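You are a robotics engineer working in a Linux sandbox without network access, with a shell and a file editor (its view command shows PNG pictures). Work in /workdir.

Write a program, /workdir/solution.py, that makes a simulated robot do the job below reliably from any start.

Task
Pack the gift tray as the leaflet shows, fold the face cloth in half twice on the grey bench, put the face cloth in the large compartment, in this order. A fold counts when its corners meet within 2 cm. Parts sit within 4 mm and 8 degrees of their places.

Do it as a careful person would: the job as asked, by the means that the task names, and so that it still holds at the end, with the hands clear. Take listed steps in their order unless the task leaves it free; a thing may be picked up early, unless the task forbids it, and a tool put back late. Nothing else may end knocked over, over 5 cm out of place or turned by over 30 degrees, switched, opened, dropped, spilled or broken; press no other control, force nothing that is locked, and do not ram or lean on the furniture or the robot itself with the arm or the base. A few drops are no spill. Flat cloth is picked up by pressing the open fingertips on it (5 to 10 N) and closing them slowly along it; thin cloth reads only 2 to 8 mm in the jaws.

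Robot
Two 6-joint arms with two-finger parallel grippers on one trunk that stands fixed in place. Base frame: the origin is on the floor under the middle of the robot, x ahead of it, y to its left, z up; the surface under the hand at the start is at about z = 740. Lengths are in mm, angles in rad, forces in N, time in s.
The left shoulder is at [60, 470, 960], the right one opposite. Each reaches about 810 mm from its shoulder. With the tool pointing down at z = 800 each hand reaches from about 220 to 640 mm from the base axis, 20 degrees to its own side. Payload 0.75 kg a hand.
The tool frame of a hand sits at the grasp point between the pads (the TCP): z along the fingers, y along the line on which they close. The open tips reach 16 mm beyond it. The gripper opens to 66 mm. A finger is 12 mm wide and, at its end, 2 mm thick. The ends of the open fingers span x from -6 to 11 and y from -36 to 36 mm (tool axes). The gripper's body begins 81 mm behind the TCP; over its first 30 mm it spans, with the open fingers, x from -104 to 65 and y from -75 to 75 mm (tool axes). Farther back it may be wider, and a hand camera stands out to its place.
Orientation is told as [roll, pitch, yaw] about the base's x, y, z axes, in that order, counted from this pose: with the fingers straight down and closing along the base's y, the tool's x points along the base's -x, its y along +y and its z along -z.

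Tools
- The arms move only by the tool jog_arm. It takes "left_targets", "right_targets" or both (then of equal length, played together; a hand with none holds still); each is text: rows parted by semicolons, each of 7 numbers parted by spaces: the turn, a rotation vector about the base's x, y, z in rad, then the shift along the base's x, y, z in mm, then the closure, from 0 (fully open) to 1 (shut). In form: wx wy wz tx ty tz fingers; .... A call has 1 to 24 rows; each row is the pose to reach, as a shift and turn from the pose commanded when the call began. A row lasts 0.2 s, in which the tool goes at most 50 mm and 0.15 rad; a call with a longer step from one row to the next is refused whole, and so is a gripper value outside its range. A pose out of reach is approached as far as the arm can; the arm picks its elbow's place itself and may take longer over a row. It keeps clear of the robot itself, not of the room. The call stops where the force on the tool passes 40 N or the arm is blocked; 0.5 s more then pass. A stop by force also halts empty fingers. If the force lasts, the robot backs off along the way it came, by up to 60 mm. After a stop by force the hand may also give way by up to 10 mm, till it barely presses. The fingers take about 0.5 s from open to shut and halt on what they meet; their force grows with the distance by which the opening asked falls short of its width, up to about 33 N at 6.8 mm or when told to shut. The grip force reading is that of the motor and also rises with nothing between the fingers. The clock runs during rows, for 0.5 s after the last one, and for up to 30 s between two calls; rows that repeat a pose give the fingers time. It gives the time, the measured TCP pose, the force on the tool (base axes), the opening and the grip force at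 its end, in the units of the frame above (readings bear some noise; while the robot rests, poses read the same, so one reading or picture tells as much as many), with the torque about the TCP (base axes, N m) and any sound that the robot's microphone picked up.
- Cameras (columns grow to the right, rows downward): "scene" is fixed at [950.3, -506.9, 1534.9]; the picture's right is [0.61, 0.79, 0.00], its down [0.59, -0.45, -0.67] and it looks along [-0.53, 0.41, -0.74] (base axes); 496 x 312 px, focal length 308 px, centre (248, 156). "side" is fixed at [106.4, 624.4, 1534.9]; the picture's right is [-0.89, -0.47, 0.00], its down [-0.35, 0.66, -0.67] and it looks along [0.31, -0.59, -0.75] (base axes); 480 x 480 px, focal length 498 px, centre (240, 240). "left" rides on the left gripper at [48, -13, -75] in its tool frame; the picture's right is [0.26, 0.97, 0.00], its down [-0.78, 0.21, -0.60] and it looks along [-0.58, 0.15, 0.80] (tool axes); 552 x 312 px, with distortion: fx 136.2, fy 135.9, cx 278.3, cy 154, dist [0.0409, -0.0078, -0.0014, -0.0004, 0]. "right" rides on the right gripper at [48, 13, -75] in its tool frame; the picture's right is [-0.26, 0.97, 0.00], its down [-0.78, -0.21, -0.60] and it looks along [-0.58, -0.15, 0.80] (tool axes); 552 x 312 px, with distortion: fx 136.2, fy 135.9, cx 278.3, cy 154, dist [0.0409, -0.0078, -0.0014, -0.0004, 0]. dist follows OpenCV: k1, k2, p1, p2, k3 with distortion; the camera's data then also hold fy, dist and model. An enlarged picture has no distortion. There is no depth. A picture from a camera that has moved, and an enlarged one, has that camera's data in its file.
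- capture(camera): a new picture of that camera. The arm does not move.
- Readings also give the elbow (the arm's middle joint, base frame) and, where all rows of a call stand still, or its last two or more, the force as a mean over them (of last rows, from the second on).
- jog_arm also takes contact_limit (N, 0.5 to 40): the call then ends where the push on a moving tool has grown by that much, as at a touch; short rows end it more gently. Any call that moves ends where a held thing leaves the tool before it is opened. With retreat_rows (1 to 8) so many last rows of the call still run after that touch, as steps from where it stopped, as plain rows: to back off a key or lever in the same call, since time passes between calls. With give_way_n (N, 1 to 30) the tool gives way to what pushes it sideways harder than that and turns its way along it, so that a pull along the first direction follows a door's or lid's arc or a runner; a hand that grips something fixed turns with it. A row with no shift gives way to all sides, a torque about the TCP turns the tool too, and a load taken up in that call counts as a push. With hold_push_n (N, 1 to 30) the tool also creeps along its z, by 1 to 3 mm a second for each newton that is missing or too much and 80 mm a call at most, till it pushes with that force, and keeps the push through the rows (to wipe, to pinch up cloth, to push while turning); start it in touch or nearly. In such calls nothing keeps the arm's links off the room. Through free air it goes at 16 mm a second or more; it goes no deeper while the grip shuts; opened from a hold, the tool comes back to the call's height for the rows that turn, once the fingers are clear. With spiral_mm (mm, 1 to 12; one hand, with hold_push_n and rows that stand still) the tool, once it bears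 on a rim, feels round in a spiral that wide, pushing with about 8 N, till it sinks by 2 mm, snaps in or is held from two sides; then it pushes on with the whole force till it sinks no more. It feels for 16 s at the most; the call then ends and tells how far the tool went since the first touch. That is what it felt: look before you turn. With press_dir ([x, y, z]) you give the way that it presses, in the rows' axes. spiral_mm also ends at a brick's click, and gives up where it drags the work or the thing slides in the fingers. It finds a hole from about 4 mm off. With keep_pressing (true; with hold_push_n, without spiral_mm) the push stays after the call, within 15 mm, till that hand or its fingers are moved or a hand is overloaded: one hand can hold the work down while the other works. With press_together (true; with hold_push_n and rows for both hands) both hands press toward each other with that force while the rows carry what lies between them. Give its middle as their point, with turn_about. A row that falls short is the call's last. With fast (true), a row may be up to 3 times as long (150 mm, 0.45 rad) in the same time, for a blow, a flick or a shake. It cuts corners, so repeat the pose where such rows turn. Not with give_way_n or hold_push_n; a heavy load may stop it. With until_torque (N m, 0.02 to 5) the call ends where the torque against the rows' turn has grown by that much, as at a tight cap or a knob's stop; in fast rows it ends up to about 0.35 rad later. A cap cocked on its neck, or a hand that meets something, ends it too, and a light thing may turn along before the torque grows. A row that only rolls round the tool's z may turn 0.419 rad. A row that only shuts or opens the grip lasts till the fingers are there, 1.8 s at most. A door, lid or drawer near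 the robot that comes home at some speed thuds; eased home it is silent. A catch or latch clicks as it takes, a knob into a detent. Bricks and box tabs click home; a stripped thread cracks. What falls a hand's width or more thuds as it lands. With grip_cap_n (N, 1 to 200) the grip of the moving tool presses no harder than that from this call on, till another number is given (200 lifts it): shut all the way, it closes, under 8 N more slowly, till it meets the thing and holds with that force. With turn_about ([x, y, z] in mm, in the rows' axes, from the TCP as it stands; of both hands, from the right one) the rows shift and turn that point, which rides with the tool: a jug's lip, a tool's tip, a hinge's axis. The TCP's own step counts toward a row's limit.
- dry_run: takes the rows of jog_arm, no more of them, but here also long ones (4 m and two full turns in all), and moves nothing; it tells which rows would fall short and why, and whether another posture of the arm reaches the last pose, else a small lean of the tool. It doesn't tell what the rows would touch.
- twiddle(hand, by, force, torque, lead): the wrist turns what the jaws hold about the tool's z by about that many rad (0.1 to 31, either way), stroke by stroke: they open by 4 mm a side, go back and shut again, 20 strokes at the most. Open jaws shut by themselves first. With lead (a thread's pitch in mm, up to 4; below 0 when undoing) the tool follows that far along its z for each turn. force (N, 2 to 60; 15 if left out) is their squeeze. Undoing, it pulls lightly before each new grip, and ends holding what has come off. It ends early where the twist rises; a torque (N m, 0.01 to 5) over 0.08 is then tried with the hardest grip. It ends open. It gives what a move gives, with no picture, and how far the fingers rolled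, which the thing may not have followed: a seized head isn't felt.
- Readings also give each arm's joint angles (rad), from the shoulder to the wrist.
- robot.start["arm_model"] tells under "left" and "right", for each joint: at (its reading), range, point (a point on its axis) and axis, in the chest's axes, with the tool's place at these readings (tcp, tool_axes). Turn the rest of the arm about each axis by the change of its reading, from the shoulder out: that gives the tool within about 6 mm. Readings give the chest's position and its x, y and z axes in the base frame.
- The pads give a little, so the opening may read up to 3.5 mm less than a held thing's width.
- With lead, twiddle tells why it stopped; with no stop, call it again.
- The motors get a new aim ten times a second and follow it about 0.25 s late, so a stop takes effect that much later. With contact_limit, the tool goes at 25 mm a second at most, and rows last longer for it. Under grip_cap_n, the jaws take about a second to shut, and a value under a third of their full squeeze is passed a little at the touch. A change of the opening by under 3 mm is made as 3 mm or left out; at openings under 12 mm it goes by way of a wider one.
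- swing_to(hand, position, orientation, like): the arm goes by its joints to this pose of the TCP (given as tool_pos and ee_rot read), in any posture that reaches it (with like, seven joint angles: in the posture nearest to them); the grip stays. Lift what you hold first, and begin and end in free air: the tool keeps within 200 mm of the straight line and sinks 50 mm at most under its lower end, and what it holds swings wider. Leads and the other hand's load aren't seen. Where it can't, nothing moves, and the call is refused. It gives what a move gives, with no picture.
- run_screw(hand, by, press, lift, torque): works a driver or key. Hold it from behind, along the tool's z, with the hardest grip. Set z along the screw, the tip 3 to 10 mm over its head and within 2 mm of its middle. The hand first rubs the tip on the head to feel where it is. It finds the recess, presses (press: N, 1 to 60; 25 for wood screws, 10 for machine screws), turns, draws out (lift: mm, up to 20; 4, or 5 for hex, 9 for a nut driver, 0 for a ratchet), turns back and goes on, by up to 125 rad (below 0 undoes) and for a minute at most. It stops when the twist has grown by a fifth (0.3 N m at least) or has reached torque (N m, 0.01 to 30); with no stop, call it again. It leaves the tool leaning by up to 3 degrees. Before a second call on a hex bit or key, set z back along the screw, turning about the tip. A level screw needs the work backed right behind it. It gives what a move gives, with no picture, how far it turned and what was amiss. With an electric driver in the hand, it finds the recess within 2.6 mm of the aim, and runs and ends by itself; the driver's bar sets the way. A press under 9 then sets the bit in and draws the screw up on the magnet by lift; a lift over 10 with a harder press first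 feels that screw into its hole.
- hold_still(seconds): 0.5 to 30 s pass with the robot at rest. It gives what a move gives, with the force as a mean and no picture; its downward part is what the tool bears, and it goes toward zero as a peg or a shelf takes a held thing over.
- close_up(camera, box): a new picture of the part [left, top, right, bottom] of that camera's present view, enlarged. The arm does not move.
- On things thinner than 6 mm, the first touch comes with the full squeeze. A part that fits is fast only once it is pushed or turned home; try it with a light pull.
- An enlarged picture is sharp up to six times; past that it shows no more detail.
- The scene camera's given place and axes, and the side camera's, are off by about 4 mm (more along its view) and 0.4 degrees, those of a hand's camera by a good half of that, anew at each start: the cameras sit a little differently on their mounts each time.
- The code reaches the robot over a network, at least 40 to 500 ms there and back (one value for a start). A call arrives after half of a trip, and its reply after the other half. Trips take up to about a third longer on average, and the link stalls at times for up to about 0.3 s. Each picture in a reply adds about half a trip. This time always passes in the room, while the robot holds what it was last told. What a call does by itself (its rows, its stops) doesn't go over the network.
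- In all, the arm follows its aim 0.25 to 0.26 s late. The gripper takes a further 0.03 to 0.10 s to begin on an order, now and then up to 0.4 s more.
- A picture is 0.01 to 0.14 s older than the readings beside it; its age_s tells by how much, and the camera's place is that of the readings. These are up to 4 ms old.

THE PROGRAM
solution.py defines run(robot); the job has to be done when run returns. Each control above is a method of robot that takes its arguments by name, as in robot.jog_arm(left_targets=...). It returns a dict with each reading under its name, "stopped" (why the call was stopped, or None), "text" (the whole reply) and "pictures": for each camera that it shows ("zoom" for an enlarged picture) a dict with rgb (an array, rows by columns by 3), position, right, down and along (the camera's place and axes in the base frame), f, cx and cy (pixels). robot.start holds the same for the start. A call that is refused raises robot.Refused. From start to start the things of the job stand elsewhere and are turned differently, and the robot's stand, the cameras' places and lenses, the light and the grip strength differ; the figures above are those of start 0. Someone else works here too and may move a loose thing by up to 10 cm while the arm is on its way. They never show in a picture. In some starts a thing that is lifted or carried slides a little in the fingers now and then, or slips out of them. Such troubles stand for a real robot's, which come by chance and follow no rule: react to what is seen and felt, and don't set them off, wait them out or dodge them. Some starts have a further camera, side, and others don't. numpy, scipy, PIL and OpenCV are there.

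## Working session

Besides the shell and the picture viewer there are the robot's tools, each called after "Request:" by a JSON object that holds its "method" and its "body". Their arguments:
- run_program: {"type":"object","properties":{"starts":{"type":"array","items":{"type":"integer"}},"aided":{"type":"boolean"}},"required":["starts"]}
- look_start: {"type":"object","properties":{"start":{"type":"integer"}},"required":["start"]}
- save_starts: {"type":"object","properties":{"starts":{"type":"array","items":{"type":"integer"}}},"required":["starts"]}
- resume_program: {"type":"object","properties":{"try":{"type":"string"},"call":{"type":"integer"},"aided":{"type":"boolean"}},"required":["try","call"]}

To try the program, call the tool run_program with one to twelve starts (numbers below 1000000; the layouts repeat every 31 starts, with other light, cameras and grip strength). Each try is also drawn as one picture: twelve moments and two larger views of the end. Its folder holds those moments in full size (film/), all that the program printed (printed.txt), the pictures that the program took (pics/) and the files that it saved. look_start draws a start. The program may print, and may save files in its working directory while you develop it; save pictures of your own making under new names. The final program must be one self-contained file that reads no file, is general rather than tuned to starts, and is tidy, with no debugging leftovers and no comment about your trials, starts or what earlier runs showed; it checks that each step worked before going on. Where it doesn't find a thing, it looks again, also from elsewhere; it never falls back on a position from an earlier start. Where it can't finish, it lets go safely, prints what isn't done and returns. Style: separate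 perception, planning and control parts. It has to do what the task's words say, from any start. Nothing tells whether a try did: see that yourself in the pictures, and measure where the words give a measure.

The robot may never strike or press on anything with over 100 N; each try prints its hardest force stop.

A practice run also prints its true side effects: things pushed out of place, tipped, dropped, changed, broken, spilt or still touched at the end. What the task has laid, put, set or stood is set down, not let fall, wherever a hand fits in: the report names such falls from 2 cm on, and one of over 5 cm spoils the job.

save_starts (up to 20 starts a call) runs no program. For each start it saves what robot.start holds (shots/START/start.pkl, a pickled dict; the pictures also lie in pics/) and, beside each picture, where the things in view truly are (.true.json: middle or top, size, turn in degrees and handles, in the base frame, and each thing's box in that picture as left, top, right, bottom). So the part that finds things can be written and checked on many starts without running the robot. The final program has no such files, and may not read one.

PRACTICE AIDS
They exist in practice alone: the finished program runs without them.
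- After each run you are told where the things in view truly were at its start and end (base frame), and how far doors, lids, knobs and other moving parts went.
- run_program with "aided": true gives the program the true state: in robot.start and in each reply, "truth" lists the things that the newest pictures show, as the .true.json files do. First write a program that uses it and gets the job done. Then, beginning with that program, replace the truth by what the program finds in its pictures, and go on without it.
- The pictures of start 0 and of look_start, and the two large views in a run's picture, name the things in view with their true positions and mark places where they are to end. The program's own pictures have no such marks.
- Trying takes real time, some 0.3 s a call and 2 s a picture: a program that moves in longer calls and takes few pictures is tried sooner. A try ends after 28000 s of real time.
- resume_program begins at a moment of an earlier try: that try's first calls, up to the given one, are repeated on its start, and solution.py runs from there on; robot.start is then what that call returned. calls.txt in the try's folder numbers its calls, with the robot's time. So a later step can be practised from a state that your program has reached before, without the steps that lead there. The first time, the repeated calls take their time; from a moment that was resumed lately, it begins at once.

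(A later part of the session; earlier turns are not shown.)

```bash
cd /workdir; cat src/f_packing.py exp/dbg.py exp/spy2.py exp/p1.py
```

```text
# ========================================================================= the job

class Cell:
    """The robot with its picture of the world, and the skills that both parts of the job use."""

    def __init__(self, robot):
        self.world = World(robot.start)
        self.eyes = Eyes(robot, self.world)
        self.motion = Motion(robot, self.world)
        self.left, self.right = (self.motion.hands[name] for name in HANDS)
        self.tray = Thing(TRAY)

    @property
    def front(self):
        """The least x at which the bench is known to bear."""
        return self.world.outline_points(self.tray)[:, 0].min() - 10

    @property
    def far(self):
        return self.world.outline_points(self.tray)[:, 0].max()

    def go(self, hand, path, **options):
        stopped = self.motion.follow({hand: path}, **options)
        if stopped and "left the tool" not in stopped:
            self.motion.follow({hand: [raised(hand.pose, 40)]})
        return not stopped

    def travel(self, hand, pose, gap=None):
        """Takes an empty hand to a pose, high enough to pass over everything."""
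        here = hand.pose
        path = [pose]
        if norm(pose[:2] - here[:2]) > 60 or abs(pose[3] - here[3]) > 0.5:
            path = [raised(end, max(0.0, TRAVEL_Z - end[2])) for end in (here, pose)] + path
        return self.go(hand, path, gaps={hand: hand.gap if gap is None else gap})

    def rest(self, *hands):
        for hand in hands:
            if norm(hand.pose[:3] - RESTING[hand.name][:3]) > 30 or norm(hand.pose[3:] - RESTING[hand.name][3:]) > 0.15:
                self.travel(hand, RESTING[hand.name])

    def calibrate_cameras(self):
        """Finds how each hand's camera sits on its mount from where the fingertips show."""
        for hand in (self.left, self.right):
            tips = apply(hand.tool, np.vstack(finger_pieces(hand.opening)))
            self.world.update(self.eyes.look(hand.name, tips), [Thing(FINGERS)], 18)

    def search(self, things, others=()):
        """Finds the things on the bench, looking from more places until all are clearly seen."""
        found = {thing.shape: [] for thing in things}
        taken = [self.world.place_of(other)[:2, 3] for other in others if other.base is not None]
        hands = (self.right, self.left) if TRAY in found else (self.left, self.right)
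        stations = [(hand, lookouts(hand.name)[k]) for ks in ((0, 1), (2, 3)) for hand in hands for k in ks]
        for number, (hand, pose) in enumerate([*stations[:4], (None, None), *stations[4:]]):
            if hand:
                self.rest(self.left if hand is self.right else self.right)
                self.travel(hand, pose, Hand.WIDEST)
            view = self.eyes.look(hand.name if hand else "scene")
            for shape, best in found.items():
                for sighting in sightings(view, self.world.camera(view), shape, *WORK_AREA):
                    if shape is TRAY or not (self.in_tray(sighting[1]) or any(norm(sighting[1] - p) < 40 for p in taken)):
                        best.append(sighting)
            chosen = choose_sightings(things, found)
            if number % 2 and all(thing in chosen and chosen[thing][0] > CLEAR_SCORE[thing.shape] for thing in things):
                break
        for thing, (_, place, yaw) in chosen.items():
            self.world.lay(thing, place, yaw, 30)
        missing = [thing.shape.name for thing in things if thing not in chosen]
        if missing:
            raise Trouble("not found: " + ", ".join(missing))

    def in_tray(self, place):
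        local = apply(inverse(self.world.place_of(self.tray)), np.array([*place, BENCH]))
        return bool((abs(local[:2]) < TRAY.size[:2] / 2 + 10).all())

    def resight(self, hand, thing, radius, others=()):
        """Finds a thing anew near where it was, from where the hand is."""
        place = self.world.place_of(thing)[:3, 3]
        view = self.eyes.look(hand.name, place + ring(radius + thing.shape.size[0] / 2, 0))
        rivals = [self.world.place_of(other)[:2, 3] for other in others if other.shape.colour == thing.shape.colour]
        found = sightings(view, self.world.camera(view), thing.shape, place[:2] - radius, place[:2] + radius)
        for score, spot, yaw in sorted(found, key=lambda s: norm(s[1] - place[:2]) / 400 - s[0]):
            if thing.shape is TRAY or not (self.in_tray(spot) or any(norm(spot - rival) < 30 for rival in rivals)):
                if self.world.update_at(view, thing, spot, yaw):
                    return True
        return False

    def survey_tray(self):
        """Finds the tray, and learns the right arm's errors from two views of it."""
        for _ in range(3):
            self.search([self.tray])
            seen = 0
            for x, z, yaw in ((-40, 210, 0.0), (-60, 130, np.pi / 2)):
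                tray = self.world.place_of(self.tray)
                place = apply(tray, np.array([x, 0, 0]))
                self.travel(self.right, turned_near(make_pose(place, BENCH + z, yaw_of(tray) + yaw), self.right.arm))
                seen += self.resight(self.right, self.tray, 70)
            if seen == 2:
                return
        raise Trouble("the tray was not found")


CLEAR_SCORE = {TRAY: 0.6, DISH: 0.6, RACK: 0.8, SOAP: 0.72, LIGHT: 0.86}


def choose_sightings(things, found):
    """Gives each thing its best sighting, no two at one place."""
    chosen = {}
    ranked = sorted(((shape, sighting) for shape, group in found.items() for sighting in group),
                    key=lambda entry: CLEAR_SCORE[entry[0]] - entry[1][0])
    for shape, sighting in ranked:
        waiting = [thing for thing in things if thing.shape is shape and thing not in chosen]
        if waiting and all(norm(sighting[1] - other[1]) > 45 for other in chosen.values()):
            chosen[waiting[0]] = sighting
    return chosen


class Packer:
    """Puts the five parts in the tray."""

    def __init__(self, cell):
        self.cell, self.world, self.eyes, self.motion = cell, cell.world, cell.eyes, cell.motion
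        self.parts = [Thing(shape) for shape in (DISH, RACK, SOAP, LIGHT, LIGHT)]
        self.packed = []
        self.clutter = self.tall = np.zeros((0, 3))

    def goal(self, part):
        """Where the leaflet has the part."""
        tray = self.world.place_of(self.cell.tray)
        index = self.parts.index(part)
        y, z = ((0, TRAY_FLOOR), (0, 7.0), (0, 30.0), (-WELLS_Y, TRAY_FLOOR), (WELLS_Y, TRAY_FLOOR))[index]
        return tray @ level_frame(WELLS_X, y, z, np.pi / 2)

    def others(self, part):
        return [other for other in self.parts if other is not part and other not in self.packed]

    def run(self):
        self.cell.search(self.parts)
        for part in self.parts:
            for _ in range(6):
                if self.pack(part):
                    self.packed.append(part)
                    break
            else:
                raise Trouble("the %s is not in its place" % part.shape.name)

    def pack(self, part):
        """One attempt to bring the part from where it is to its place."""
        cell = self.cell
        if not cell.in_tray(self.world.place_of(part)[:2, 3]):
            self.map_bench(part)
        costs = {hand: grasp_pose(hand.arm, part.shape, self.world.place_of(part), cell.far)[1]
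                 for hand in (cell.left, cell.right)}
        if costs[cell.right] > max(0.45, costs[cell.left]):
            cell.rest(cell.right)
            if not (self.take(cell.left, part) and self.relay(part)):
                return self.lost(part)
        cell.rest(cell.left)
        if not (self.take(cell.right, part) and self.insert(part)):
            return self.lost(part)
        return self.seated(part)

    def lost(self, part):
        """Looks for a part that is not where it was thought to be."""
        print("LOST", part.shape.name)
        part.holder = None
        self.cell.search([part], self.others(part))
        return False

    def map_bench(self, part):
        """Notes what lies between the arms, and what is too tall to carry things over."""
        self.cell.rest(self.cell.left, self.cell.right)
        views = [self.eyes.look(name) for name in HANDS]
        plan = Plan((WORK_AREA[0][0], -330), (640, 330), 6.0)
        cloth = plan.places[covered_bench(self.world, views, plan, ["purple"])]
        clutter = plan.places[covered_bench(self.world, views, plan, ["purple", "pink", "teal", "brown"])]
        own = self.world.place_of(part)[:2, 3]
        clutter = np.vstack([clutter[norm(clutter - own) > norm(part.shape.size[:2]) / 2 + 8], cloth])
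        self.clutter = np.c_[clutter, np.full(len(clutter), BENCH)]
        self.tall = np.c_[cloth, np.full(len(cloth), BENCH + 58)][::3]

    def take(self, hand, part):
        """Grips the part, having looked at it from high and from close above."""
        shape, world = part.shape, self.world
        gap = min(shape.size[1] + 18, Hand.WIDEST)

        def grasp():
            pose, cost = grasp_pose(hand.arm, shape, world.place_of(part), self.cell.far)
            if np.isinf(cost):
                raise Trouble("the %s is out of reach" % shape.name)
            return pose

        self.cell.travel(hand, drawn_back(grasp(), 115), Hand.WIDEST)
        if not self.cell.resight(hand, part, 110, self.others(part)):
            return False
        for attempt in range(5):
            pose = grasp()
            hover = raised(pose, shape.size[2] - GRIP_HEIGHT[shape] + 14)
            if attempt and norm((hover - hand.pose)[:2]) < 2.0 and norm((hover - hand.pose)[3:]) < 0.04:
                break
            if norm((hover - hand.pose)[:2]) > 40:
                self.cell.travel(hand, raised(hover, 45))
            self.cell.go(hand, [hover])
            self.motion.settle({hand: hover}, 2.5, 2)
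            view = self.eyes.look(hand.name, world.outline_points(part))
            if not (world.update(view, [part], 12) or self.cell.resight(hand, part, 60, self.others(part))):
                return False
        print("take", hand.name, shape.name, attempt, hover - hand.pose)
        if not self.cell.go(hand, [pose], step=12, gaps={hand: gap}):
            return False
        print("  down", pose - hand.pose)
        self.motion.settle({hand: pose}, 2.0, 1)
        self.motion.set_jaws({hand: 0.0})
        print("  shut", pose - hand.pose, hand.opening)
        if abs(hand.opening - shape.size[1] + 1.5) > 4.5:
            self.let_go(hand, part)
            return False
        self.note_held(hand, part)
        return True

    def note_held(self, hand, part):
        """Counts the part's place from the tool, whose jaws have centred it."""
        held = inverse(hand.tool) @ self.world.place_of(part)
        across = np.array([0.0, 1.0, 0.0])
        upright = unit(held[:3, 2] * [1, 0, 1])
        held = frame(held[:3, 3] * [1, 0, 1], np.array([np.cross(across, upright), across, upright]).T)
        self.world.put(part, held, [3.0, 0.8, 3.0, 0.02, 0.06, 0.015], hand.name)

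    def let_go(self, hand, part):
        place = self.world.place_of(part)
        self.motion.set_jaws({hand: min(part.shape.size[1] + 14, Hand.WIDEST)}, rows=3)
        self.world.lay(part, place[:2, 3], yaw_of(place), 2.5, place[2, 3])
        self.cell.go(hand, [raised(hand.pose, 30), drawn_back(raised(hand.pose, 30), 40)], step=20)

    def held(self, hand, part):
        return inverse(hand.tool) @ self.world.place_of(part)

    def check_hold(self, hand, part, around=()):
        """Measures how the part sits in the fingers, and where the hand is over the things around it."""
        if abs(hand.opening - part.shape.size[1] + 1.5) > 6:
            return False
        points = self.world.outline_points(part)
        if around:
            points = np.vstack([points, points.mean(axis=0) + ring(75, -10)])
        view = self.eyes.look(hand.name, points)
        for doubt in (1.0, 6.0, 14.0):
            self.world.put(part, self.held(hand, part) if doubt < 0 else part.base @ nudge(self.world.part(part)),
                           [1.5 * doubt, 0.6, 1.2 * doubt, 0.015, 0.025 * doubt, 0.012], hand.name)
            if self.world.update(view, [part], 5 + 2 * doubt):
                break
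        else:
            print("  hold not seen")
        if around and not self.world.update(view, [part, *around], 8, least=0.35):
            print("  around not seen")
        return True

    def carry(self, hand, part, end):
        """Lifts the part and carries it low to above the end pose."""
        start = hand.pose
        lift = start[2] - self.world.place_of(part)[2, 3]
        stack = [self.world.outline_points(other) for other in self.packed if other.shape is SOAP]
        path = carry_path(start, end, lift, np.vstack([self.tall, *stack]), part.shape.size[0] / 2 + 12, self.cell.front)
        return self.cell.go(hand, path, step=30)

    def relay(self, part):
        """Sets the part that the left hand holds down where the right hand can take it."""
        cell, hand = self.cell, self.cell.left
        if not (cell.go(hand, [raised(hand.pose, 20)], step=10) and self.check_hold(hand, part)):
            return False
        goal = relay_goal(hand.arm, cell.right.arm, part.shape, self.held(hand, part), self.clutter, cell.front)
        if not (self.carry(hand, part, placing_pose(hand.arm, self.held(hand, part), goal, (0, np.pi)))
                and self.check_hold(hand, part)):
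            return False
        pose = placing_pose(hand.arm, self.held(hand, part), goal, (0, np.pi))
        if not cell.go(hand, [raised(pose, 12), raised(pose, -3)], step=10):
            return False
        self.motion.settle({hand: raised(pose, -3)}, 3.0, 1)
        print("relay", goal[:3, 3], pose - hand.pose)
        self.let_go(hand, part)
        self.world.lay(part, self.world.place_of(part)[:2, 3], yaw_of(self.world.place_of(part)), 3)
        return cell.resight(hand, part, 40, self.others(part))

    def insert(self, part):
        """Lowers the part that the right hand holds into its place."""
        cell, hand, world = self.cell, self.cell.right, self.world
        depth = {DISH: 8.0, RACK: 15.0, SOAP: 0.0, LIGHT: 8.0}[part.shape]

        def target():
            return placing_pose(hand.arm, self.held(hand, part), self.goal(part), (0, np.pi))

        if not (cell.go(hand, [raised(hand.pose, 20)], step=10) and self.check_hold(hand, part)
                and self.carry(hand, part, target()) and self.check_hold(hand, part, [cell.tray])):
            return False
        for attempt in range(6):
            hover = raised(target(), depth + 6)
            miss = hover - hand.pose
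            print("  hover", miss)
            if attempt and norm(miss[:2]) < 0.9 and abs(miss[3]) < 0.01 and norm(miss[4:]) < 0.03:
                break
            if not cell.go(hand, [hover], step=12):
                return False
            self.motion.settle({hand: hover}, 0.8, 2)
            if not self.check_hold(hand, part, [cell.tray]):
                return False
        pose = target()
        if not cell.go(hand, [raised(pose, -3)], step=5):
            return False
        print("  in", pose - hand.pose)
        if hand.pose[2] - pose[2] > max(3.5, depth / 2):
            self.motion.set_jaws({hand: 0.0}, rows=4, hold_push_n=8, spiral_mm=5)
            print("  spiral", pose - hand.pose)
            hand.lead = np.zeros(6)
        self.let_go(hand, part)
        return True

    def seated(self, part):
        """Whether the part is seen to sit in its place."""
        goal = self.goal(part)
        self.world.put(part, goal, [3, 3, 4, 0.05, 0.05, 0.05])
        view = self.eyes.look("right", np.vstack([self.world.outline_points(part), goal[:3, 3] + ring(80, 0)]))
        seen = self.world.update(view, [part, self.cell.tray], 10, least=0.35)
        off = inverse(self.goal(part)) @ self.world.place_of(part)
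        print("seated", seen, off[:3, 3], np.degrees(turn_vector(off[:3, :3])))
        return True


# ---- experiment helpers
import sys, time, pickle
from PIL import Image
np.set_printoptions(precision=2, suppress=True, linewidth=200)
D = np.radians
class Spy:
    """wraps robot: logs calls, keeps truth"""
    def __init__(s, robot):
        s.r = robot; s.start = robot.start; s.Refused = robot.Refused; s.n = 0; s.truth = robot.start.get('truth'); s.log = []; s.t = robot.start.get('t', 0); s.t0 = time.time(); s.last = robot.start
    def __getattr__(s, name):
        def f(**k):
            r = getattr(s.r, name)(**k); s.n += 1
            if r.get('truth'): s.truth = r['truth']
            if 't' in r: s.t = r['t']
            if 'left_tool_pos' in r: s.last = r
            s.log.append((s.n, name, k, {a: b for a, b in r.items() if a != 'pictures'}))
            if r.get('stopped'): print('STOP', s.n, r['stopped'])
            return r
        return f
    def thing(s, name, k=0): return [x for x in s.truth if x['name'] == name][k]
    def zoom(s, cam, P, radius, name):
        c = s.start['pictures'][cam]
        d = np.array(P) - c['position']; z = d @ c['along']
        u = c['cx'] + c['f'] * (d @ c['right']) / z; v = c['cy'] + c['f'] * (d @ c['down']) / z; r = c['f'] * radius / z
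        H, W = c['rgb'].shape[:2]
        p = s.close_up(camera=cam, box=[float(x) for x in (max(0, u - r), max(0, v - r), min(W, u + r), min(H, v + r))])['pictures']['zoom']
        Image.fromarray(p['rgb']).save('z%03d_%s.png' % (s.n, name))
    def done(s):
        pickle.dump(s.log, open('log.pkl', 'wb')); print('real %.0f sim %.0f' % (time.time() - s.t0, s.t)); sys.stdout.flush()
class FakeWorld:
    def __init__(s, start, model):
        s.arms = {h: Arm(model[h], np.array([0, 0, 960.])) for h in HANDS}; s.joints = {}; s.openings = {}
    def joint_offsets(s, h): return np.zeros(6)
    def tool(s, h): return s.arms[h].tool_at(s.joints[h])
_look=Eyes.look
def _spy_look(self,camera,points=None,margin=12):
    v=_look(self,camera,points,margin); v.n=self.robot.n; v.truth=self.robot.truth; return v
Eyes.look=_spy_look
def _draw(w,view,ths,mean,k=2):
    im=cv2.resize((255*(view.rgb/255).clip(0,1)**.7).astype(np.uint8),None,fx=k,fy=k,interpolation=cv2.INTER_CUBIC)
    for P,u,n,o,_ in w.edges(view,ths,mean,2.5):
        for a,b in zip(u,o): cv2.circle(im,(int((a[0]*k+k/2-.5)*8),int((a[1]*k+k/2-.5)*8)),9,(0,255,0) if abs(b)<1 else (255,255,0) if abs(b)<1.5 else (255,0,0),-1,cv2.LINE_AA,3)
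    return im
_fit=World.fit; _cnt=[0]; FITS=[]
def _spy_fit(self,view,things,reaches,guess=None):
    m,S,q=_fit(self,view,things,reaches,guess); c=m-self.belief.mean; _cnt[0]+=1
    txt=''
    for t in things:
        if t.shape is FINGERS or not view.truth: continue
        own=t.base@nudge(self.part(t,m)); P=self.arms[t.holder].tool_at(self.joints[t.holder]+self.joint_offsets(t.holder,m))@own if t.holder else own
        cen=apply(P,np.array([0,0,t.shape.size[2]/2])); tr=[np.array(x['centre']) for x in view.truth if x['name']==t.shape.name]
        if tr: txt+=' err %s'%(cen-min(tr,key=lambda x:norm(x-cen))).round(1)
    print('   fit n%d %s %s q=%s surprise %.0f%s'%(view.n,view.camera,[t.shape.name[-5:] for t in things],np.round(q,2),c@np.linalg.solve(self.belief.spread,c),txt)); sys.stdout.flush()
    Image.fromarray(_draw(self,view,things,m)).save('f%03d_%03d.jpg'%(view.n,_cnt[0]),quality=88)
    FITS.append((view.n,view.camera,view.focal,view.centre,[(t.shape.name,T,t.holder) for t,T in zip(things,self.to_camera(view,things,m))],self.edges(view,things,m,3),q))
    return m,S,q
World.fit=_spy_fit
def run(robot):
    sys.stdout=open('out.txt','w')
    b=Spy(robot); pickle.dump(robot.start,open('start.pkl','wb'))
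    try:
        cell=Cell(b); cell.calibrate_cameras(); cell.survey_tray()
        Packer(cell).run(); cell.rest(cell.left,cell.right)
        for h in HANDS: print(h,np.degrees(cell.world.part((h,'joints'))),cell.world.part((h,'mount'))[:3])
    except Exception:
        import traceback; traceback.print_exc(file=sys.stdout)
    pickle.dump(FITS,open('fits.pkl','wb')); b.done()
```

```bash
cd /workdir; cat exp/e5.py exp/e4.py exp/e3.py exp/base.py; cat an/lib.py an/truth.py tools/mont.py; ls an runs runs/009* | head -120
```

```text
def run(robot):
    sys.stdout=open('out.txt','w')
    b=Spy(robot); w=FakeWorld(b.start,b.start['arm_model']); m=Motion(b,w); L,R=m.hands['left'],m.hands['right']
    def cor(tag=''):
        c=b.thing('face cloth'); C=np.array(c['own_corners']); print(tag,'t',b.t,C.astype(int).tolist(),c['lies_open'],c['top_z'],'L',L.pose,L.opening,'R',R.pose,R.opening); sys.stdout.flush(); return C
    def pinch(h,P,yaw,gap=44):
        p=make_pose(P,775,yaw); p=h.arm.leaned(p,heading(yaw))
        m.follow({h:[raised(p,120),raised(p,40)]},gaps={h:gap}); m.follow({h:[p]}); print('miss',h.pose-p); m.settle({h:p}); print('miss',h.pose-p)
        m.set_jaws({h:gap},rows=8,hold_push_n=7); m.set_jaws({h:0},rows=10,hold_push_n=7); m.set_jaws({h:0},rows=2)
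        h.lead=np.zeros(6)
    C=cor(); a=angle_of(C[3]-C[2])
    d2=a+D(45); d3=a+np.pi-D(45)
    pinch(R,C[2,:2]+28*heading(d2),wrap(d2-np.pi)); cor('pinch R')
    p=R.pose; p[2]=775; p[4:]=0.5*heading(a); m.follow({R:[p]}); C=cor('leanR')
    pinch(L,C[3,:2]+28*heading(d3),wrap(d3-np.pi)); cor('pinch L')
    b.zoom('scene',[430,0,760],200,'pinched')
    y0=20
    def both(x,z,half,lean=.3): return {L:[make_pose([x,y0+half],z,D(45),[0,-lean])],R:[make_pose([x,y0-half],z,D(-45),[0,lean])]}
    m.follow(both(440,900,100),step=25); cor('up'); b.zoom('scene',[430,0,820],220,'up')
    m.follow(both(410,1080,108),step=25); m.wait(1); cor('hang'); b.zoom('scene',[410,0,930],220,'hang'); b.zoom('side',[410,0,930],220,'hang')
    m.follow(both(430,1030,108),step=20); cor('low')
    m.follow(both(390,990,108),step=15); cor('lay'); b.zoom('scene',[410,0,850],220,'lay')
    m.follow(both(280,900,108),step=15); C=cor('lay'); b.zoom('scene',[380,0,820],220,'lay'); b.zoom('side',[380,0,820],220,'lay')
    b.done()
import sys
def run(robot):
    sys.stdout=open('out.txt','w'); np.set_printoptions(precision=1,suppress=True,linewidth=200)
    b=Bot(robot); pickle.dump(robot.start,open('start.pkl','wb'))
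    z=np.zeros(3)
    for w,t,n in [(z,[0,0,-30],2),(z,[0,0,30],2),(z,[100,-200,-150],8),(z,[-100,200,150],8),(z,[100,-200,-150],20),(z,[-100,200,150],20),(z,[100,-200,-150],8),
        ([0,0,1.5],z,11),([0,0,-1.5],z,11),([0,0,1.5],z,22),([0,0,-1.5],z,22),([0,.5,0],z,4),([0,-.5,0],z,4),([.5,0,0],z,4),([-.5,0,0],z,4),(z,[-100,200,150],8),([0,0,1.5],[100,-200,-150],11),([0,0,-1.5],[-100,200,150],11),(z,[0,0,-30],2),(z,[0,0,30],2)]:
        r=b.rel(right=(np.array(w,float),np.array(t,float),None),n=n)
    print(r['text'])
    b.done(); sys.stdout.flush()
import sys
def run(robot):
    sys.stdout=open('out.txt','w'); np.set_printoptions(precision=1,suppress=True,linewidth=200)
    b=Bot(robot); b.cams=robot.start['pictures']; pickle.dump(robot.start,open('start.pkl','wb'))
    D=np.radians; z=np.zeros(3)
    T=np.array(b.thing('large compartment')['top'])-[50,0,4]; S=T+[-93,0,0]
    b.go(right=(S+[0,0,70],down(D(90)))); b.go(right=(S+[0,0,70],down(D(90))))
    p0,R0_=b.pose('right'); c=np.zeros(3); q0=np.array(b.last['right_joint angles'])
    def rep(tag):
        p,R=b.pose('right'); print('%-10s'%tag,'t',b.last['t'],'cmd',c,'pos',p-p0,'err',p-p0-c,'rot',1000*rv(R@R0_.T),'F',b.last['right_wrist_force'],'T',b.last['right_wrist_torque'],'q',(1000*(np.array(b.last['right_joint angles'])-q0))[[0,1,3,4,5,6]].round().astype(int))
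    def step(d,n=1,hold=0):
        nonlocal c
        c=c+d; b.rel(right=(z,np.array(d,float),None),n=n,hold=hold); rep('step')
    def dith(d,amp=(8,6,4,2.5,1.2)):
        nonlocal c
        c=c+d; rs=[]
        for i,a in enumerate(amp):
            s=(-1)**i; rs.append([0.004*a*s,0.004*a*s,0.003*a*s]+list(np.array(d)+s*a*np.array([1,-.6,-.5]))+[0])
        rs.append([0,0,0]+list(d)+[0])
        b.call('jog_arm',right_targets=b.rows(rs)); rep('dith')
    for ax in range(3):
        e=np.eye(3)[ax]
        step(30*e,3); step(-30*e,3); step(-20*e,2); step(20*e,2)
        for k in range(5): step(-2*e)
        for k in range(5): step(2*e)
    for d in ([0,0,0],[2,0,0],[-2,0,0],[0,2,0],[0,-2,0],[0,0,2],[0,0,-2],[20,0,0],[-20,0,0],[0,0,20],[0,0,-20]): dith(d)
    b.call('hold_still',seconds=3); rep('hold'); b.call('hold_still',seconds=3); rep('hold')
    b.done(); sys.stdout.flush()
import numpy as np, json, time, pickle, cv2
from PIL import Image
from scipy.spatial.transform import Rotation as Rot
R0=np.diag([-1.,1,-1])
def rot(rpy): return Rot.from_euler('xyz',rpy).as_matrix()@R0
def rv(R): return Rot.from_matrix(R).as_rotvec()
def ex(w): return Rot.from_rotvec(w).as_matrix()
def down(yaw,lean=0.,ldir=0.):
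    """tool pointing down, leaning so that tips point toward direction ldir"""
    ax=np.array([np.sin(ldir),-np.cos(ldir),0])
    return ex(ax*lean)@ex([0,0,yaw])@R0
class Bot:
    def __init__(s,robot):
        s.r=robot; s.last=robot.start; s.grip={}; s.log=[]; s.truth=robot.start.get('truth')
        for h in('left','right'): s.grip[h]=0. if s.last[h+'_opening']>60 else 1.
        s.t0=time.time(); s.n=0
    def call(s,name,**k):
        r=getattr(s.r,name)(**k); s.n+=1
        if 'left_tool_pos' in r or 'right_tool_pos' in r: s.last={**s.last,**r}
        if r.get('truth'): s.truth=r['truth']
        s.log.append((s.n,name,k,{a:b for a,b in r.items() if a!='pictures'}))
        if r.get('stopped'): print('STOP',s.n,r['stopped'])
        return r
    def pose(s,h): return np.array(s.last[h+'_tool_pos']),rot(s.last[h+'_ee_rot'])
    def state(s,h): return '%s p=%s r=%s F=%s o=%.1f gf=%.1f'%(h[0],s.last[h+'_tool_pos'],s.last[h+'_ee_rot'],s.last[h+'_wrist_force'],s.last[h+'_opening'],s.last[h+'_grasp_force'])
    def thing(s,name,k=0): return [x for x in s.truth if x['name']==name][k]
    def rows(s,rs): return ';'.join(' '.join('%.4f'%v for v in r) for r in rs)
    def rel(s,step=45,turn=0.14,n=None,hold=0,opts={},**hands):
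        """hands: h=(w,t,grip)"""
        if n is None:
            n=max(1,max(int(np.ceil(max(np.linalg.norm(t)/step,np.linalg.norm(w)/turn))) for w,t,g in hands.values()))
        parts=int(np.ceil((n+hold)/24)); 
        n1=int(np.ceil(n/parts))
        for k in range(parts):
            a={}
            for h,(w,t,g) in hands.items():
                g0=s.grip[h]; g=g0 if g is None else g
                g1=g0+(g-g0)/(parts-k)
                rs=[list(np.array(w)/parts*(i+1)/n1)+list(np.array(t)/parts*(i+1)/n1)+[g0+(g1-g0)*(i+1)/n1] for i in range(n1)]
                if k==parts-1: rs+= [rs[-1]]*hold
                a[h+'_targets']=s.rows(rs); s.grip[h]=g1
            r=s.call('jog_arm',**a,**opts)
            if r['stopped']: break
        return r
    def go(s,step=45,n=None,hold=0,opts={},**hands):
        """hands: h=(p,R[,grip])"""
        a={}
        for h,v in hands.items():
            p,R=s.pose(h)
            a[h]=(rv(v[1]@R.T) if v[1] is not None else np.zeros(3),np.array(v[0],float)-p,v[2] if len(v)>2 else None)
        return s.rel(step=step,n=n,hold=hold,opts=opts,**a)
    def shot(s,cam,box=None,name=None):
        r=s.call('capture',camera=cam) if box is None else s.call('close_up',camera=cam,box=[float(v) for v in box])
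        p=dict(r['pictures'][cam if box is None else 'zoom'])
        p['cam']=cam; p['state']={k:v for k,v in s.last.items() if k not in('pictures','text','arm_model')}; p['truth']=r.get('truth')
        if name:
            pickle.dump(p,open('s%03d_%s.pkl'%(s.n,name),'wb')); Image.fromarray(p['rgb']).save('s%03d_%s.png'%(s.n,name))
        return p
    def zoom_at(s,cam,P,radius,name=None):
        c=s.cams[cam]
        d=np.array(P)-c['position']; z=d@c['along']
        u=c['cx']+c['f']*(d@c['right'])/z; v=c['cy']+c['f']*(d@c['down'])/z; r=c['f']*radius/z
        H,W=c['rgb'].shape[:2]
        box=[max(0,u-r),max(0,v-r),min(W,u+r),min(H,v+r)]
        if box[2]-box[0]<5 or box[3]-box[1]<5: return None
        return s.shot(cam,box,name)
    def done(s):
        pickle.dump(s.log,open('log.pkl','wb')); print('real',time.time()-s.t0,'sim',s.last['t'])
import glob,pickle,sys,json
exec(''.join(open('/workdir/src/'+f).read() for f in('a_geometry.py','b_models.py','c_perception.py')))
sys.path.insert(0,'/workdir/an')
from truth import things as truth_of
from scipy.optimize import least_squares
np.set_printoptions(precision=2,suppress=True,linewidth=200)
def undist(p,k=1.0):
    if p.get('dist') is None: return p
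    K=np.array([[p['f'],0,p['cx']-.5],[0,p['fy'],p['cy']-.5],[0,0,1]]); K2=K.copy(); K2[1,1]=K2[0,0]; K2[:2]*=k
    m=cv2.initUndistortRectifyMap(K,np.array(p['dist']),None,K2,(int(552*k),int(312*k)),cv2.CV_32FC1)
    return {**p,'rgb':cv2.remap(p['rgb'],*m,cv2.INTER_CUBIC),'f':K2[0,0],'cx':K2[0,2]+.5,'cy':K2[1,2]+.5,'dist':None}
def draw(w,view,ths,mean=None,k=2,reach=2.5):
    im=cv2.resize((255*(view.rgb/255).clip(0,1)**.7).astype(np.uint8),None,fx=k,fy=k,interpolation=cv2.INTER_CUBIC)
    for P,u,n,o,_ in w.edges(view,ths,w.belief.mean if mean is None else mean,reach):
        for a,b in zip(u,o): cv2.circle(im,(int((a[0]*k+k/2-.5)*8),int((a[1]*k+k/2-.5)*8)),9,(0,255,0) if abs(b)<1 else (255,255,0) if abs(b)<1.5 else (255,0,0),-1,cv2.LINE_AA,3)
    return im
def save(ims,cols,f='/workdir/tmp/m.png'):
    h=max(i.shape[0] for i in ims); w=max(i.shape[1] for i in ims); ims=[np.pad(i,((0,h-i.shape[0]),(0,w-i.shape[1]),(0,0))) for i in ims]; ims+=[ims[0]*0]*(-len(ims)%cols)
    cv2.imwrite(f,np.vstack([np.hstack(ims[i:i+cols]) for i in range(0,len(ims),cols)])[...,::-1])
import json,numpy as np
def things(s):
    th={}
    for c in('scene','side','left','right'):
        for x in json.load(open(f'/workdir/shots/{s}/pics/000_{c}.true.json'))['things']: th[(x['name'],tuple(x.get('centre',x.get('top'))))]=x
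    out={}
    for (n,_),x in th.items(): out.setdefault(n,[]).append(x)
    return out
if __name__=='__main__':
  for s in range(31):
    th=things(s)
    cl=th['face cloth'][0]; tr=np.array(th['large compartment'][0]['top'])-[50,0,0] if 'large compartment' in th else np.array(th['gift tray'][0]['centre'])
    parts=sum([th.get(n,[]) for n in('soap dish','slatted rack','guest soap','tea light')],[])
    C=np.array(cl['own_corners']).astype(int)
    print(s,'tray',tr[:2].astype(int),'c2',C[2],'c3',C[3],'dR(c2) %d dL(c3) %d dR(c3) %d'%(np.hypot(C[2][0]-60,C[2][1]+470),np.hypot(C[3][0]-60,C[3][1]-470),np.hypot(C[3][0]-60,C[3][1]+470)),'dir23 %d'%np.degrees(np.arctan2(*(C[3]-C[2])[1::-1])),len(parts),[tuple(int(v) for v in p['centre'][:2]) for p in parts if p['centre'][1]<140])
#!/usr/bin/env python3
"""mont.py out cols scale files..."""
import sys, os
from PIL import Image, ImageDraw
out, cols, sc = sys.argv[1], int(sys.argv[2]), float(sys.argv[3])
ims=[Image.open(f).convert('RGB') for f in sys.argv[4:]]
w=int(max(i.width for i in ims)*sc); h=int(max(i.height for i in ims)*sc)
rows=(len(ims)+cols-1)//cols
W=Image.new('RGB',(w*cols,h*rows))
for k,(i,f) in enumerate(zip(ims,sys.argv[4:])):
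    i=i.resize((int(i.width*sc),int(i.height*sc)),Image.LANCZOS)
    d=ImageDraw.Draw(i); n=os.path.basename(f)[:-4]
    d.rectangle([0,0,6*len(n)+4,11],fill=(0,0,0)); d.text((2,0),n,fill=(255,255,0))
    W.paste(i,((k%cols)*w,(k//cols)*h))
W.save(out)
an:
col.py
det.py
dims.py
dims2.py
fing.py
fing2.py
fit0.py
fit1.py
fit2.py
fit3.py
fit4.py
fric.py
fric2.py
fric3.py
fric4.py
fric5.py
lay.py
lib.py
truth.py

runs:
003_start3
004_start0
005_start15
005_start37
005_start4
006_start15
006_start4
006_start5
007_start15
008_start15
009_start25
009_start7
010_start15
010_start4

runs/009_start25:
calls.txt
film
film.png
log.pkl
out.txt
pics
printed.txt
solution.py
z015_pinched.png
z017_up.png
z020_hang.png
z021_hang.png
z024_lay.png
z026_lay.png
z027_lay.png

runs/009_start7:
calls.txt
film
film.png
log.pkl
out.txt
pics
printed.txt
solution.py
z017_pinched.png
z019_up.png
z022_hang.png
z023_hang.png
z026_lay.png
z028_lay.png
z029_lay.png
```

View /workdir/start0/pics/000_scene.png

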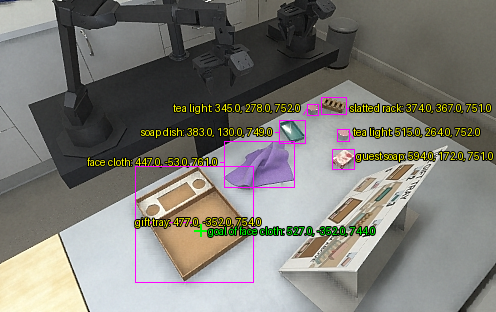

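View /workdir/start0/pics/000_side.png

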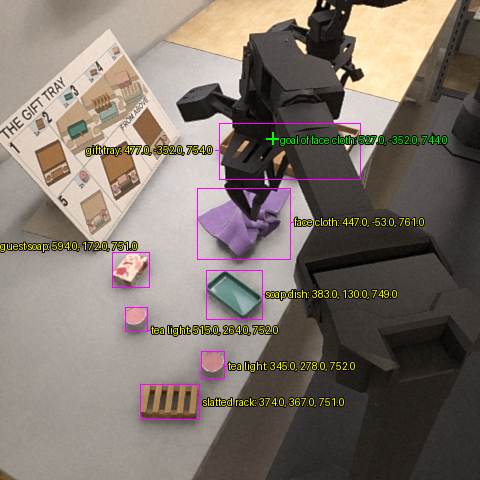

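```bash
cd /workdir; cat runs/009_start7/out.txt runs/009_start25/out.txt; python3 tools/mont.py tmp/m.png 4 0.8 runs/009_start7/z*.png; python3 an/truth.py; python3 -c "
import json; print([x for x in json.load(open('shots/0/pics/000_scene.true.json'))['things'] if x['name']=='face cloth'])"
```

```text
 t 0.0 [[448, 115, 746], [391, 28, 743], [464, -109, 743], [519, 110, 745]] 0.34 798.0 L [ 379.13  315.08 1056.63   -0.     -0.01    0.  ] 65.9 R [348.26 -60.09 992.32   0.    -0.01  -0.01] 65.9
miss [-4.82 -1.41 -3.55  0.01 -0.01 -0.01]
miss [-0.97  1.4  -1.12 -0.   -0.    0.  ]
pinch R t 13.8 [[448, 115, 746], [391, 28, 743], [467, -96, 756], [519, 110, 745]] 0.32 798.0 L [ 378.98  314.8  1056.03   -0.     -0.01    0.01] 65.9 R [460.86 -70.37 757.34  -1.03   0.05   0.05] 2.9
leanR t 15.2 [[449, 115, 746], [391, 28, 743], [459, -97, 749], [519, 110, 745]] 0.33 798.0 L [ 378.98  314.8  1056.03   -0.     -0.01    0.01] 65.9 R [457.33 -74.94 756.2   -1.02   0.09   0.46] 2.7
miss [ 1.78  2.43 -0.58  0.    0.   -0.  ]
miss [ 0.62  0.4   0.27  0.   -0.    0.  ]
pinch L t 27.4 [[448, 115, 747], [391, 28, 743], [461, -99, 749], [518, 111, 747]] 0.33 797.0 L [500.84  91.82 759.19   0.53   0.01  -0.02] 4.4 R [457.01 -75.8  757.69  -1.03   0.1    0.47] 2.7
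up t 30.1 [[445, 115, 752], [391, 28, 743], [459, -97, 878], [445, 144, 862]] 0.25 894.0 L [436.75 125.55 880.38   0.79  -0.04  -0.27] 4.0 R [438.48 -78.85 896.79  -0.79  -0.01   0.29] 2.7
hang t 34.3 [[448, 148, 857], [387, -97, 860], [434, -103, 1062], [420, 142, 1066]] 0.27 1083.0 L [ 411.66  126.01 1085.54    0.78    0.     -0.29] 4.0 R [ 413.62  -85.71 1079.42   -0.79    0.      0.3 ] 2.7
low t 36.0 [[449, 149, 800], [411, -106, 820], [451, -105, 1021], [437, 146, 1013]] 0.25 1036.0 L [ 427.81  128.56 1032.27    0.79    0.     -0.31] 4.0 R [ 429.05  -88.72 1037.52   -0.78    0.01    0.32] 2.7
lay t 37.6 [[417, 152, 755], [375, -101, 765], [412, -104, 967], [399, 146, 967]] 0.27 983.0 L [390.73 127.6  986.31   0.78  -0.    -0.29] 4.0 R [390.7  -87.09 984.69  -0.79  -0.     0.29] 2.7
lay t 40.5 [[386, 159, 743], [331, -95, 743], [298, -103, 888], [288, 147, 884]] 0.43 902.0 L [279.46 127.02 903.62   0.79   0.    -0.3 ] 4.0 R [276.9  -87.1  904.54  -0.79   0.     0.3 ] 2.7
real 83 sim 40
 t 0.0 [[447, 137, 744], [359, 91, 743], [370, -66, 743], [507, 110, 744]] 0.33 799.0 L [ 394.94  369.37 1038.18   -0.     -0.01    0.  ] 65.9 R [ 289.05  -26.61 1071.92    0.     -0.01   -0.01] 65.9
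miss [-1.09  0.17 -0.33  0.01 -0.    0.  ]
miss [-1.09  0.17 -0.33  0.01 -0.    0.  ]
pinch R t 11.9 [[447, 137, 744], [359, 91, 743], [364, -62, 743], [507, 110, 744]] 0.33 799.0 L [ 395.37  369.24 1038.77   -0.     -0.01    0.  ] 65.9 R [367.49 -35.57 758.84  -1.44   0.     0.02] 7.0
leanR t 14.1 [[447, 137, 744], [359, 91, 743], [368, -62, 743], [507, 110, 744]] 0.33 799.0 L [ 395.37  369.24 1038.77   -0.     -0.01    0.  ] 65.9 R [364.55 -41.79 759.66  -1.44   0.29   0.36] 2.7
miss [ 1.05  2.51  1.15 -0.    0.    0.01]
miss [-2.45 -1.3  -3.29  0.   -0.    0.  ]
pinch L t 35.4 [[448, 131, 744], [359, 91, 743], [367, -61, 743], [504, 118, 745]] 0.33 797.0 L [483.73  96.45 760.83   0.13   0.03  -0.03] 5.1 R [363.74 -41.07 762.23  -1.44   0.29   0.37] 2.4
STOP 16 stopped in row 8 (right hand): the held thing left the tool; the commanded pose is now the measured one
up t 39.1 [[436, 153, 754], [358, 90, 743], [438, -74, 770], [449, 140, 819]] 0.3 848.0 L [441.47 122.8  857.07   0.69  -0.04  -0.24] 5.1 R [430.26 -76.3  877.53  -0.88   0.02   0.31] 0.0
hang t 44.5 [[451, 130, 840], [322, 92, 743], [417, 152, 825], [420, 145, 1039]] 0.19 1064.0 L [ 411.47  126.84 1076.35    0.79   -0.     -0.29] 5.1 R [ 411.11  -87.42 1079.88   -0.79    0.      0.3 ] 0.0
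low t 47.2 [[473, 131, 798], [321, 92, 744], [440, 151, 783], [438, 146, 996]] 0.22 1022.0 L [ 429.14  128.17 1034.2     0.78    0.     -0.31] 5.1 R [ 429.29  -87.92 1031.2    -0.78   -0.      0.31] 0.0
lay t 49.0 [[432, 147, 750], [321, 92, 744], [418, 148, 747], [400, 145, 949]] 0.16 975.0 L [391.34 127.08 987.45   0.78   0.    -0.3 ] 5.1 R [390.48 -87.74 984.92  -0.78  -0.01   0.29] 0.0
lay t 52.5 [[432, 160, 764], [321, 92, 744], [417, 149, 751], [287, 144, 866]] 0.29 892.0 L [278.36 127.44 902.79   0.79  -0.    -0.31] 5.1 R [279.23 -87.54 904.97  -0.78   0.01   0.3 ] 0.0
real 107 sim 52
0 tray [ 477 -352] c2 [ 407 -193  743] c3 [554 -18 744] dR(c2) 444 dL(c3) 694 dR(c3) 669 dir23 49 5 [(383, 130)]
1 tray [ 427 -452] c2 [ 477 -294  743] c3 [597 -98 745] dR(c2) 452 dL(c3) 781 dR(c3) 653 dir23 58 5 [(349, 65)]
2 tray [ 427 -352] c2 [ 433 -209  743] c3 [532  -2 744] dR(c2) 455 dL(c3) 667 dR(c3) 664 dir23 64 5 []
3 tray [ 427 -252] c2 [ 442 -121  743] c3 [564  77 745] dR(c2) 517 dL(c3) 639 dR(c3) 743 dir23 58 5 []
4 tray [ 427 -352] c2 [ 375 -193  743] c3 [519 -22 744] dR(c2) 419 dL(c3) 672 dR(c3) 641 dir23 49 5 [(379, 128)]
5 tray [ 427 -352] c2 [ 415 -223  743] c3 [520 -17 744] dR(c2) 432 dL(c3) 669 dR(c3) 645 dir23 62 5 [(408, 93), (544, 110), (293, 75)]
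6 tray [ 477 -352] c2 [ 407 -186  743] c3 [539  -3 743] dR(c2) 448 dL(c3) 673 dR(c3) 668 dir23 54 5 []
7 tray [ 427 -302] c2 [ 464 -109  743] c3 [519 110 745] dR(c2) 541 dL(c3) 583 dR(c3) 739 dir23 75 5 []
8 tray [ 427 -402] c2 [ 407 -265  743] c3 [523 -68 744] dR(c2) 403 dL(c3) 709 dR(c3) 613 dir23 59 5 [(316, -28), (535, 95), (402, 27)]
9 tray [ 477 -352] c2 [ 496 -185  743] c3 [597   5 744] dR(c2) 520 dL(c3) 710 dR(c3) 716 dir23 62 5 [(407, 22), (448, 138)]
10 tray [ 427 -352] c2 [ 463 -201  743] c3 [512  20 744] dR(c2) 484 dL(c3) 637 dR(c3) 666 dir23 77 5 [(321, 80)]
11 tray [ 477 -352] c2 [ 584 -185  743] c3 [647  34 745] dR(c2) 596 dL(c3) 731 dR(c3) 773 dir23 73 5 []
12 tray [ 477 -452] c2 [ 516 -254  743] c3 [605 -50 746] dR(c2) 504 dL(c3) 753 dR(c3) 688 dir23 66 5 [(387, 22), (395, 113), (575, 26)]
13 tray [ 427 -402] c2 [ 396 -271  743] c3 [487 -63 745] dR(c2) 390 dL(c3) 682 dR(c3) 589 dir23 66 5 [(338, -3)]
14 tray [ 477 -302] c2 [ 613 -132  743] c3 [651  85 744] dR(c2) 648 dL(c3) 705 dR(c3) 810 dir23 80 5 [(422, 76)]
15 tray [ 427 -352] c2 [ 452 -169  743] c3 [499  48 745] dR(c2) 494 dL(c3) 608 dR(c3) 679 dir23 77 5 []
16 tray [ 427 -352] c2 [ 518 -198  743] c3 [595  15 744] dR(c2) 532 dL(c3) 702 dR(c3) 722 dir23 70 5 [(515, 110), (318, 69)]
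17 tray [ 477 -352] c2 [ 549 -155  743] c3 [570  74 743] dR(c2) 581 dL(c3) 645 dR(c3) 745 dir23 84 5 [(379, 116)]
18 tray [ 427 -402] c2 [ 353 -234  743] c3 [523 -68 743] dR(c2) 376 dL(c3) 709 dR(c3) 613 dir23 44 5 [(323, 127)]
19 tray [ 427 -402] c2 [ 481 -269  743] c3 [602 -74 745] dR(c2) 466 dL(c3) 767 dR(c3) 671 dir23 58 5 [(316, 34), (489, 91), (367, 130)]
20 tray [ 427 -402] c2 [ 394 -218  743] c3 [488 -10 745] dR(c2) 418 dL(c3) 643 dR(c3) 628 dir23 65 5 [(438, 120)]
21 tray [ 427 -302] c2 [407 -98 743] c3 [548  76 745] dR(c2) 508 dL(c3) 627 dR(c3) 732 dir23 50 5 [(290, 114)]
22 tray [ 427 -402] c2 [ 413 -221  743] c3 [528 -25 744] dR(c2) 431 dL(c3) 681 dR(c3) 645 dir23 59 5 [(315, 94)]
23 tray [ 427 -452] c2 [ 502 -277  743] c3 [593 -59 744] dR(c2) 482 dL(c3) 750 dR(c3) 673 dir23 67 5 [(409, 30), (368, -106)]
24 tray [ 427 -352] c2 [ 516 -197  743] c3 [531  23 744] dR(c2) 531 dL(c3) 649 dR(c3) 681 dir23 86 5 [(511, 99), (307, 91)]
25 tray [ 427 -252] c2 [370 -66 743] c3 [507 110 744] dR(c2) 509 dL(c3) 573 dR(c3) 732 dir23 52 5 []
26 tray [ 427 -352] c2 [ 515 -203  743] c3 [636  -7 743] dR(c2) 527 dL(c3) 747 dR(c3) 739 dir23 58 5 []
27 tray [ 477 -402] c2 [ 570 -224  743] c3 [649 -17 744] dR(c2) 566 dL(c3) 764 dR(c3) 743 dir23 69 5 [(413, 120)]
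28 tray [ 477 -352] c2 [ 437 -174  743] c3 [555  20 744] dR(c2) 479 dL(c3) 668 dR(c3) 696 dir23 58 5 []
29 tray [ 427 -402] c2 [ 487 -253  743] c3 [569 -44 746] dR(c2) 478 dL(c3) 723 dR(c3) 663 dir23 68 5 [(501, 71)]
30 tray [ 477 -352] c2 [ 516 -162  743] c3 [630  30 744] dR(c2) 550 dL(c3) 720 dR(c3) 758 dir23 59 5 [(325, 74), (513, 113)]
[{'name': 'face cloth', 'centre': [447.0, -53.0, 761.0], 'corners': [[407.0, -193.0, 743.0], [461.0, -181.0, 747.0], [554.0, -18.0, 744.0], [417.0, 51.0, 762.0]], 'top_z': 797.0, 'own_corners': [[482.0, 15.0, 743.0], [397.0, -36.0, 743.0], [407.0, -193.0, 743.0], [554.0, -18.0, 744.0]], 'lies_open': 0.35, 'box': [224, 141, 294, 187]}]
```

View /workdir/tmp/m.png

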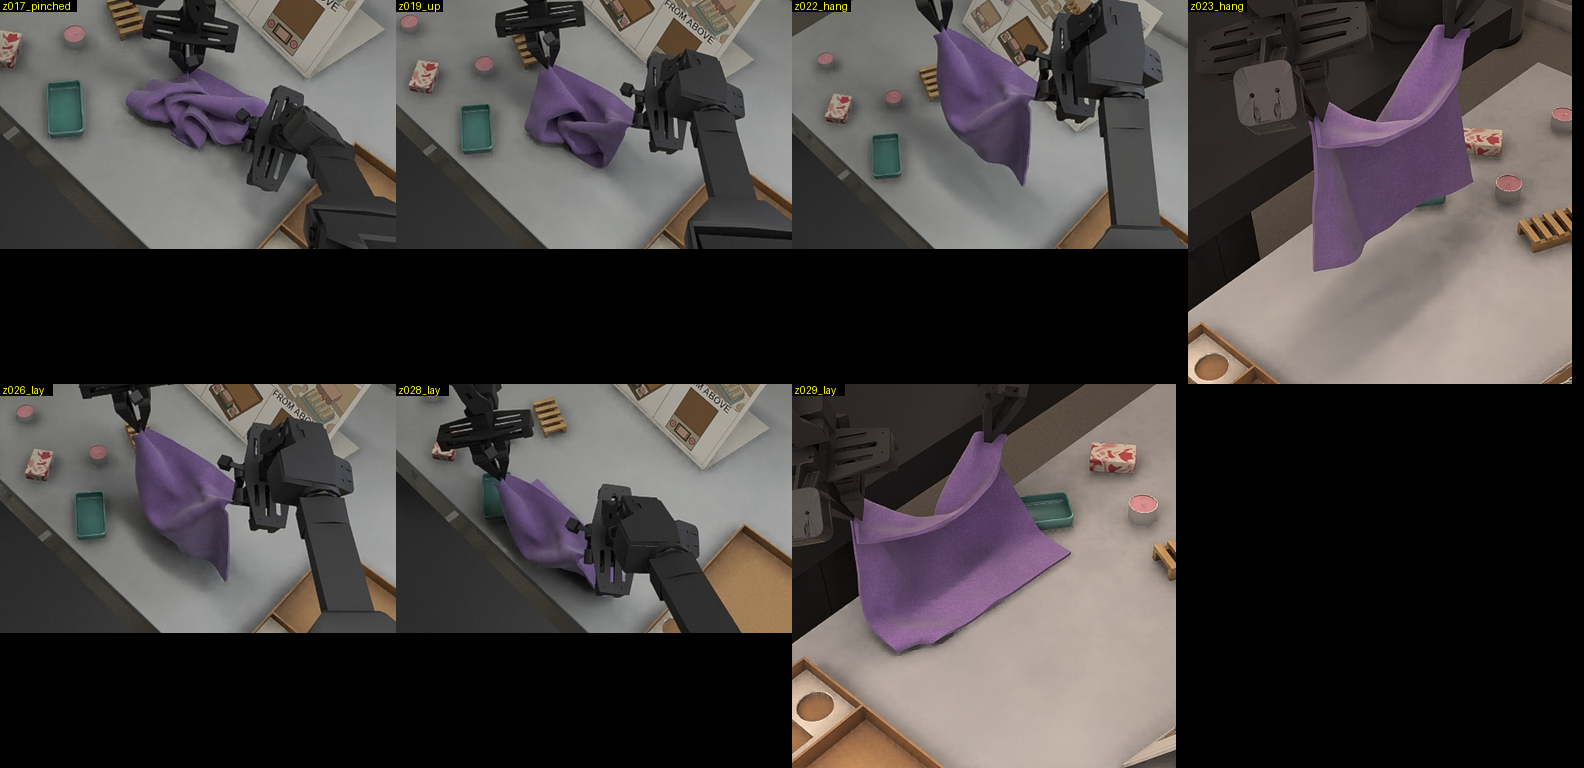

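```bash
cd /workdir; tail -5 runs/010_start15/out.txt runs/010_start4/out.txt; tail -n 3 runs/010_start15/calls.txt | cut -c1-200;  tail -n 3 runs/010_start4/calls.txt | cut -c1-200; tail -n 4 runs/010_start15/out.txt; tail -n 4 runs/010_start4/out.txt; python3 -c "
import pickle; s=pickle.load(open('runs/010_start15/start.pkl','rb')); print(s.keys()); print({k:v for k,v in s['pictures']['left'].items() if k!='rgb'}); print(s['pictures'].keys())"; grep -n "seated\|  in \|spiral\|not seen\|LOST" runs/010_start15/out.txt
```

```text
235 287.0 s jog_arm
236 287.1 s close_up
237 291.0 s jog_arm
272 377.7 s jog_arm
273 378.0 s close_up
274 382.1 s jog_arm
seated True [ 2.02 -0.31  4.49] [ 1.27 -0.99  0.31]
left [-0.05  0.32 -0.36 -0.62  1.99  2.23] [0.55 0.43 1.23]
right [-0.18  0.51 -0.88 -0.12  1.95  0.17] [-0.27  2.05  2.97]
real 343 sim 291
seated True [3.55 3.42 3.99] [-0.37 -0.28  0.03]
left [-1.04  0.72 -1.2   1.67  0.51  0.66] [-0.84 -0.64 -1.03]
right [ 0.69  0.66 -0.56 -3.77 -0.33 -1.38] [-0.8  -1.43 -2.13]
real 418 sim 382
dict_keys(['stopped', 'text', 't', 'left_tool_pos', 'left_ee_rot', 'left_wrist_force', 'left_wrist_torque', 'left_opening', 'left_grasp_force', 'left_joint angles', 'left_elbow', 'right_tool_pos', 'right_ee_rot', 'right_wrist_force', 'right_wrist_torque', 'right_opening', 'right_grasp_force', 'right_joint angles', 'right_elbow', 'chest position', 'chest axes', 'truth', 'pictures', 'arm_model'])
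{'position': array([ 330.1,  236.9, 1091.1]), 'right': array([-0.2562,  0.9666,  0.0071]), 'down': array([0.7804, 0.2026, 0.5916]), 'along': array([ 0.5704,  0.1571, -0.8062]), 'f': 136.2, 'cx': 278.3, 'cy': 154.0, 'fy': 135.9, 'dist': array([ 0.0409, -0.0078, -0.0014, -0.0004,  0.    ]), 'model': 'radial', 'age_s': 0.038}
dict_keys(['scene', 'right', 'left', 'side'])
30:  in [-2.88  0.16 -5.25  0.   -0.02 -0.01]
32:  spiral [ 3.78 -3.12 -0.27  0.03 -0.01 -0.01]
34:seated True [ 0.55 -0.43  2.65] [-1.7   3.17 -0.91]
60:  in [-2.25 -1.9  -3.03  0.   -0.02 -0.01]
62:seated True [ 0.23 -1.29  8.21] [-2.61  1.37 -0.24]
72:  hold not seen
91:  in [-2.83 -0.02 -2.84  0.01 -0.01 -0.  ]
93:seated True [-0.23 -0.62  2.63] [ 1.36  0.21 -0.47]
120:  in [-0.65  0.44 -0.59 -0.   -0.01  0.  ]
122:seated True [-0.72  0.02  2.97] [ 0.61 -1.26 -0.09]
151:  in [-0.07 -1.32 -1.85 -0.   -0.01 -0.  ]
153:seated True [ 2.02 -0.31  4.49] [ 1.27 -0.99  0.31]tail: option used in invalid context -- 5
```

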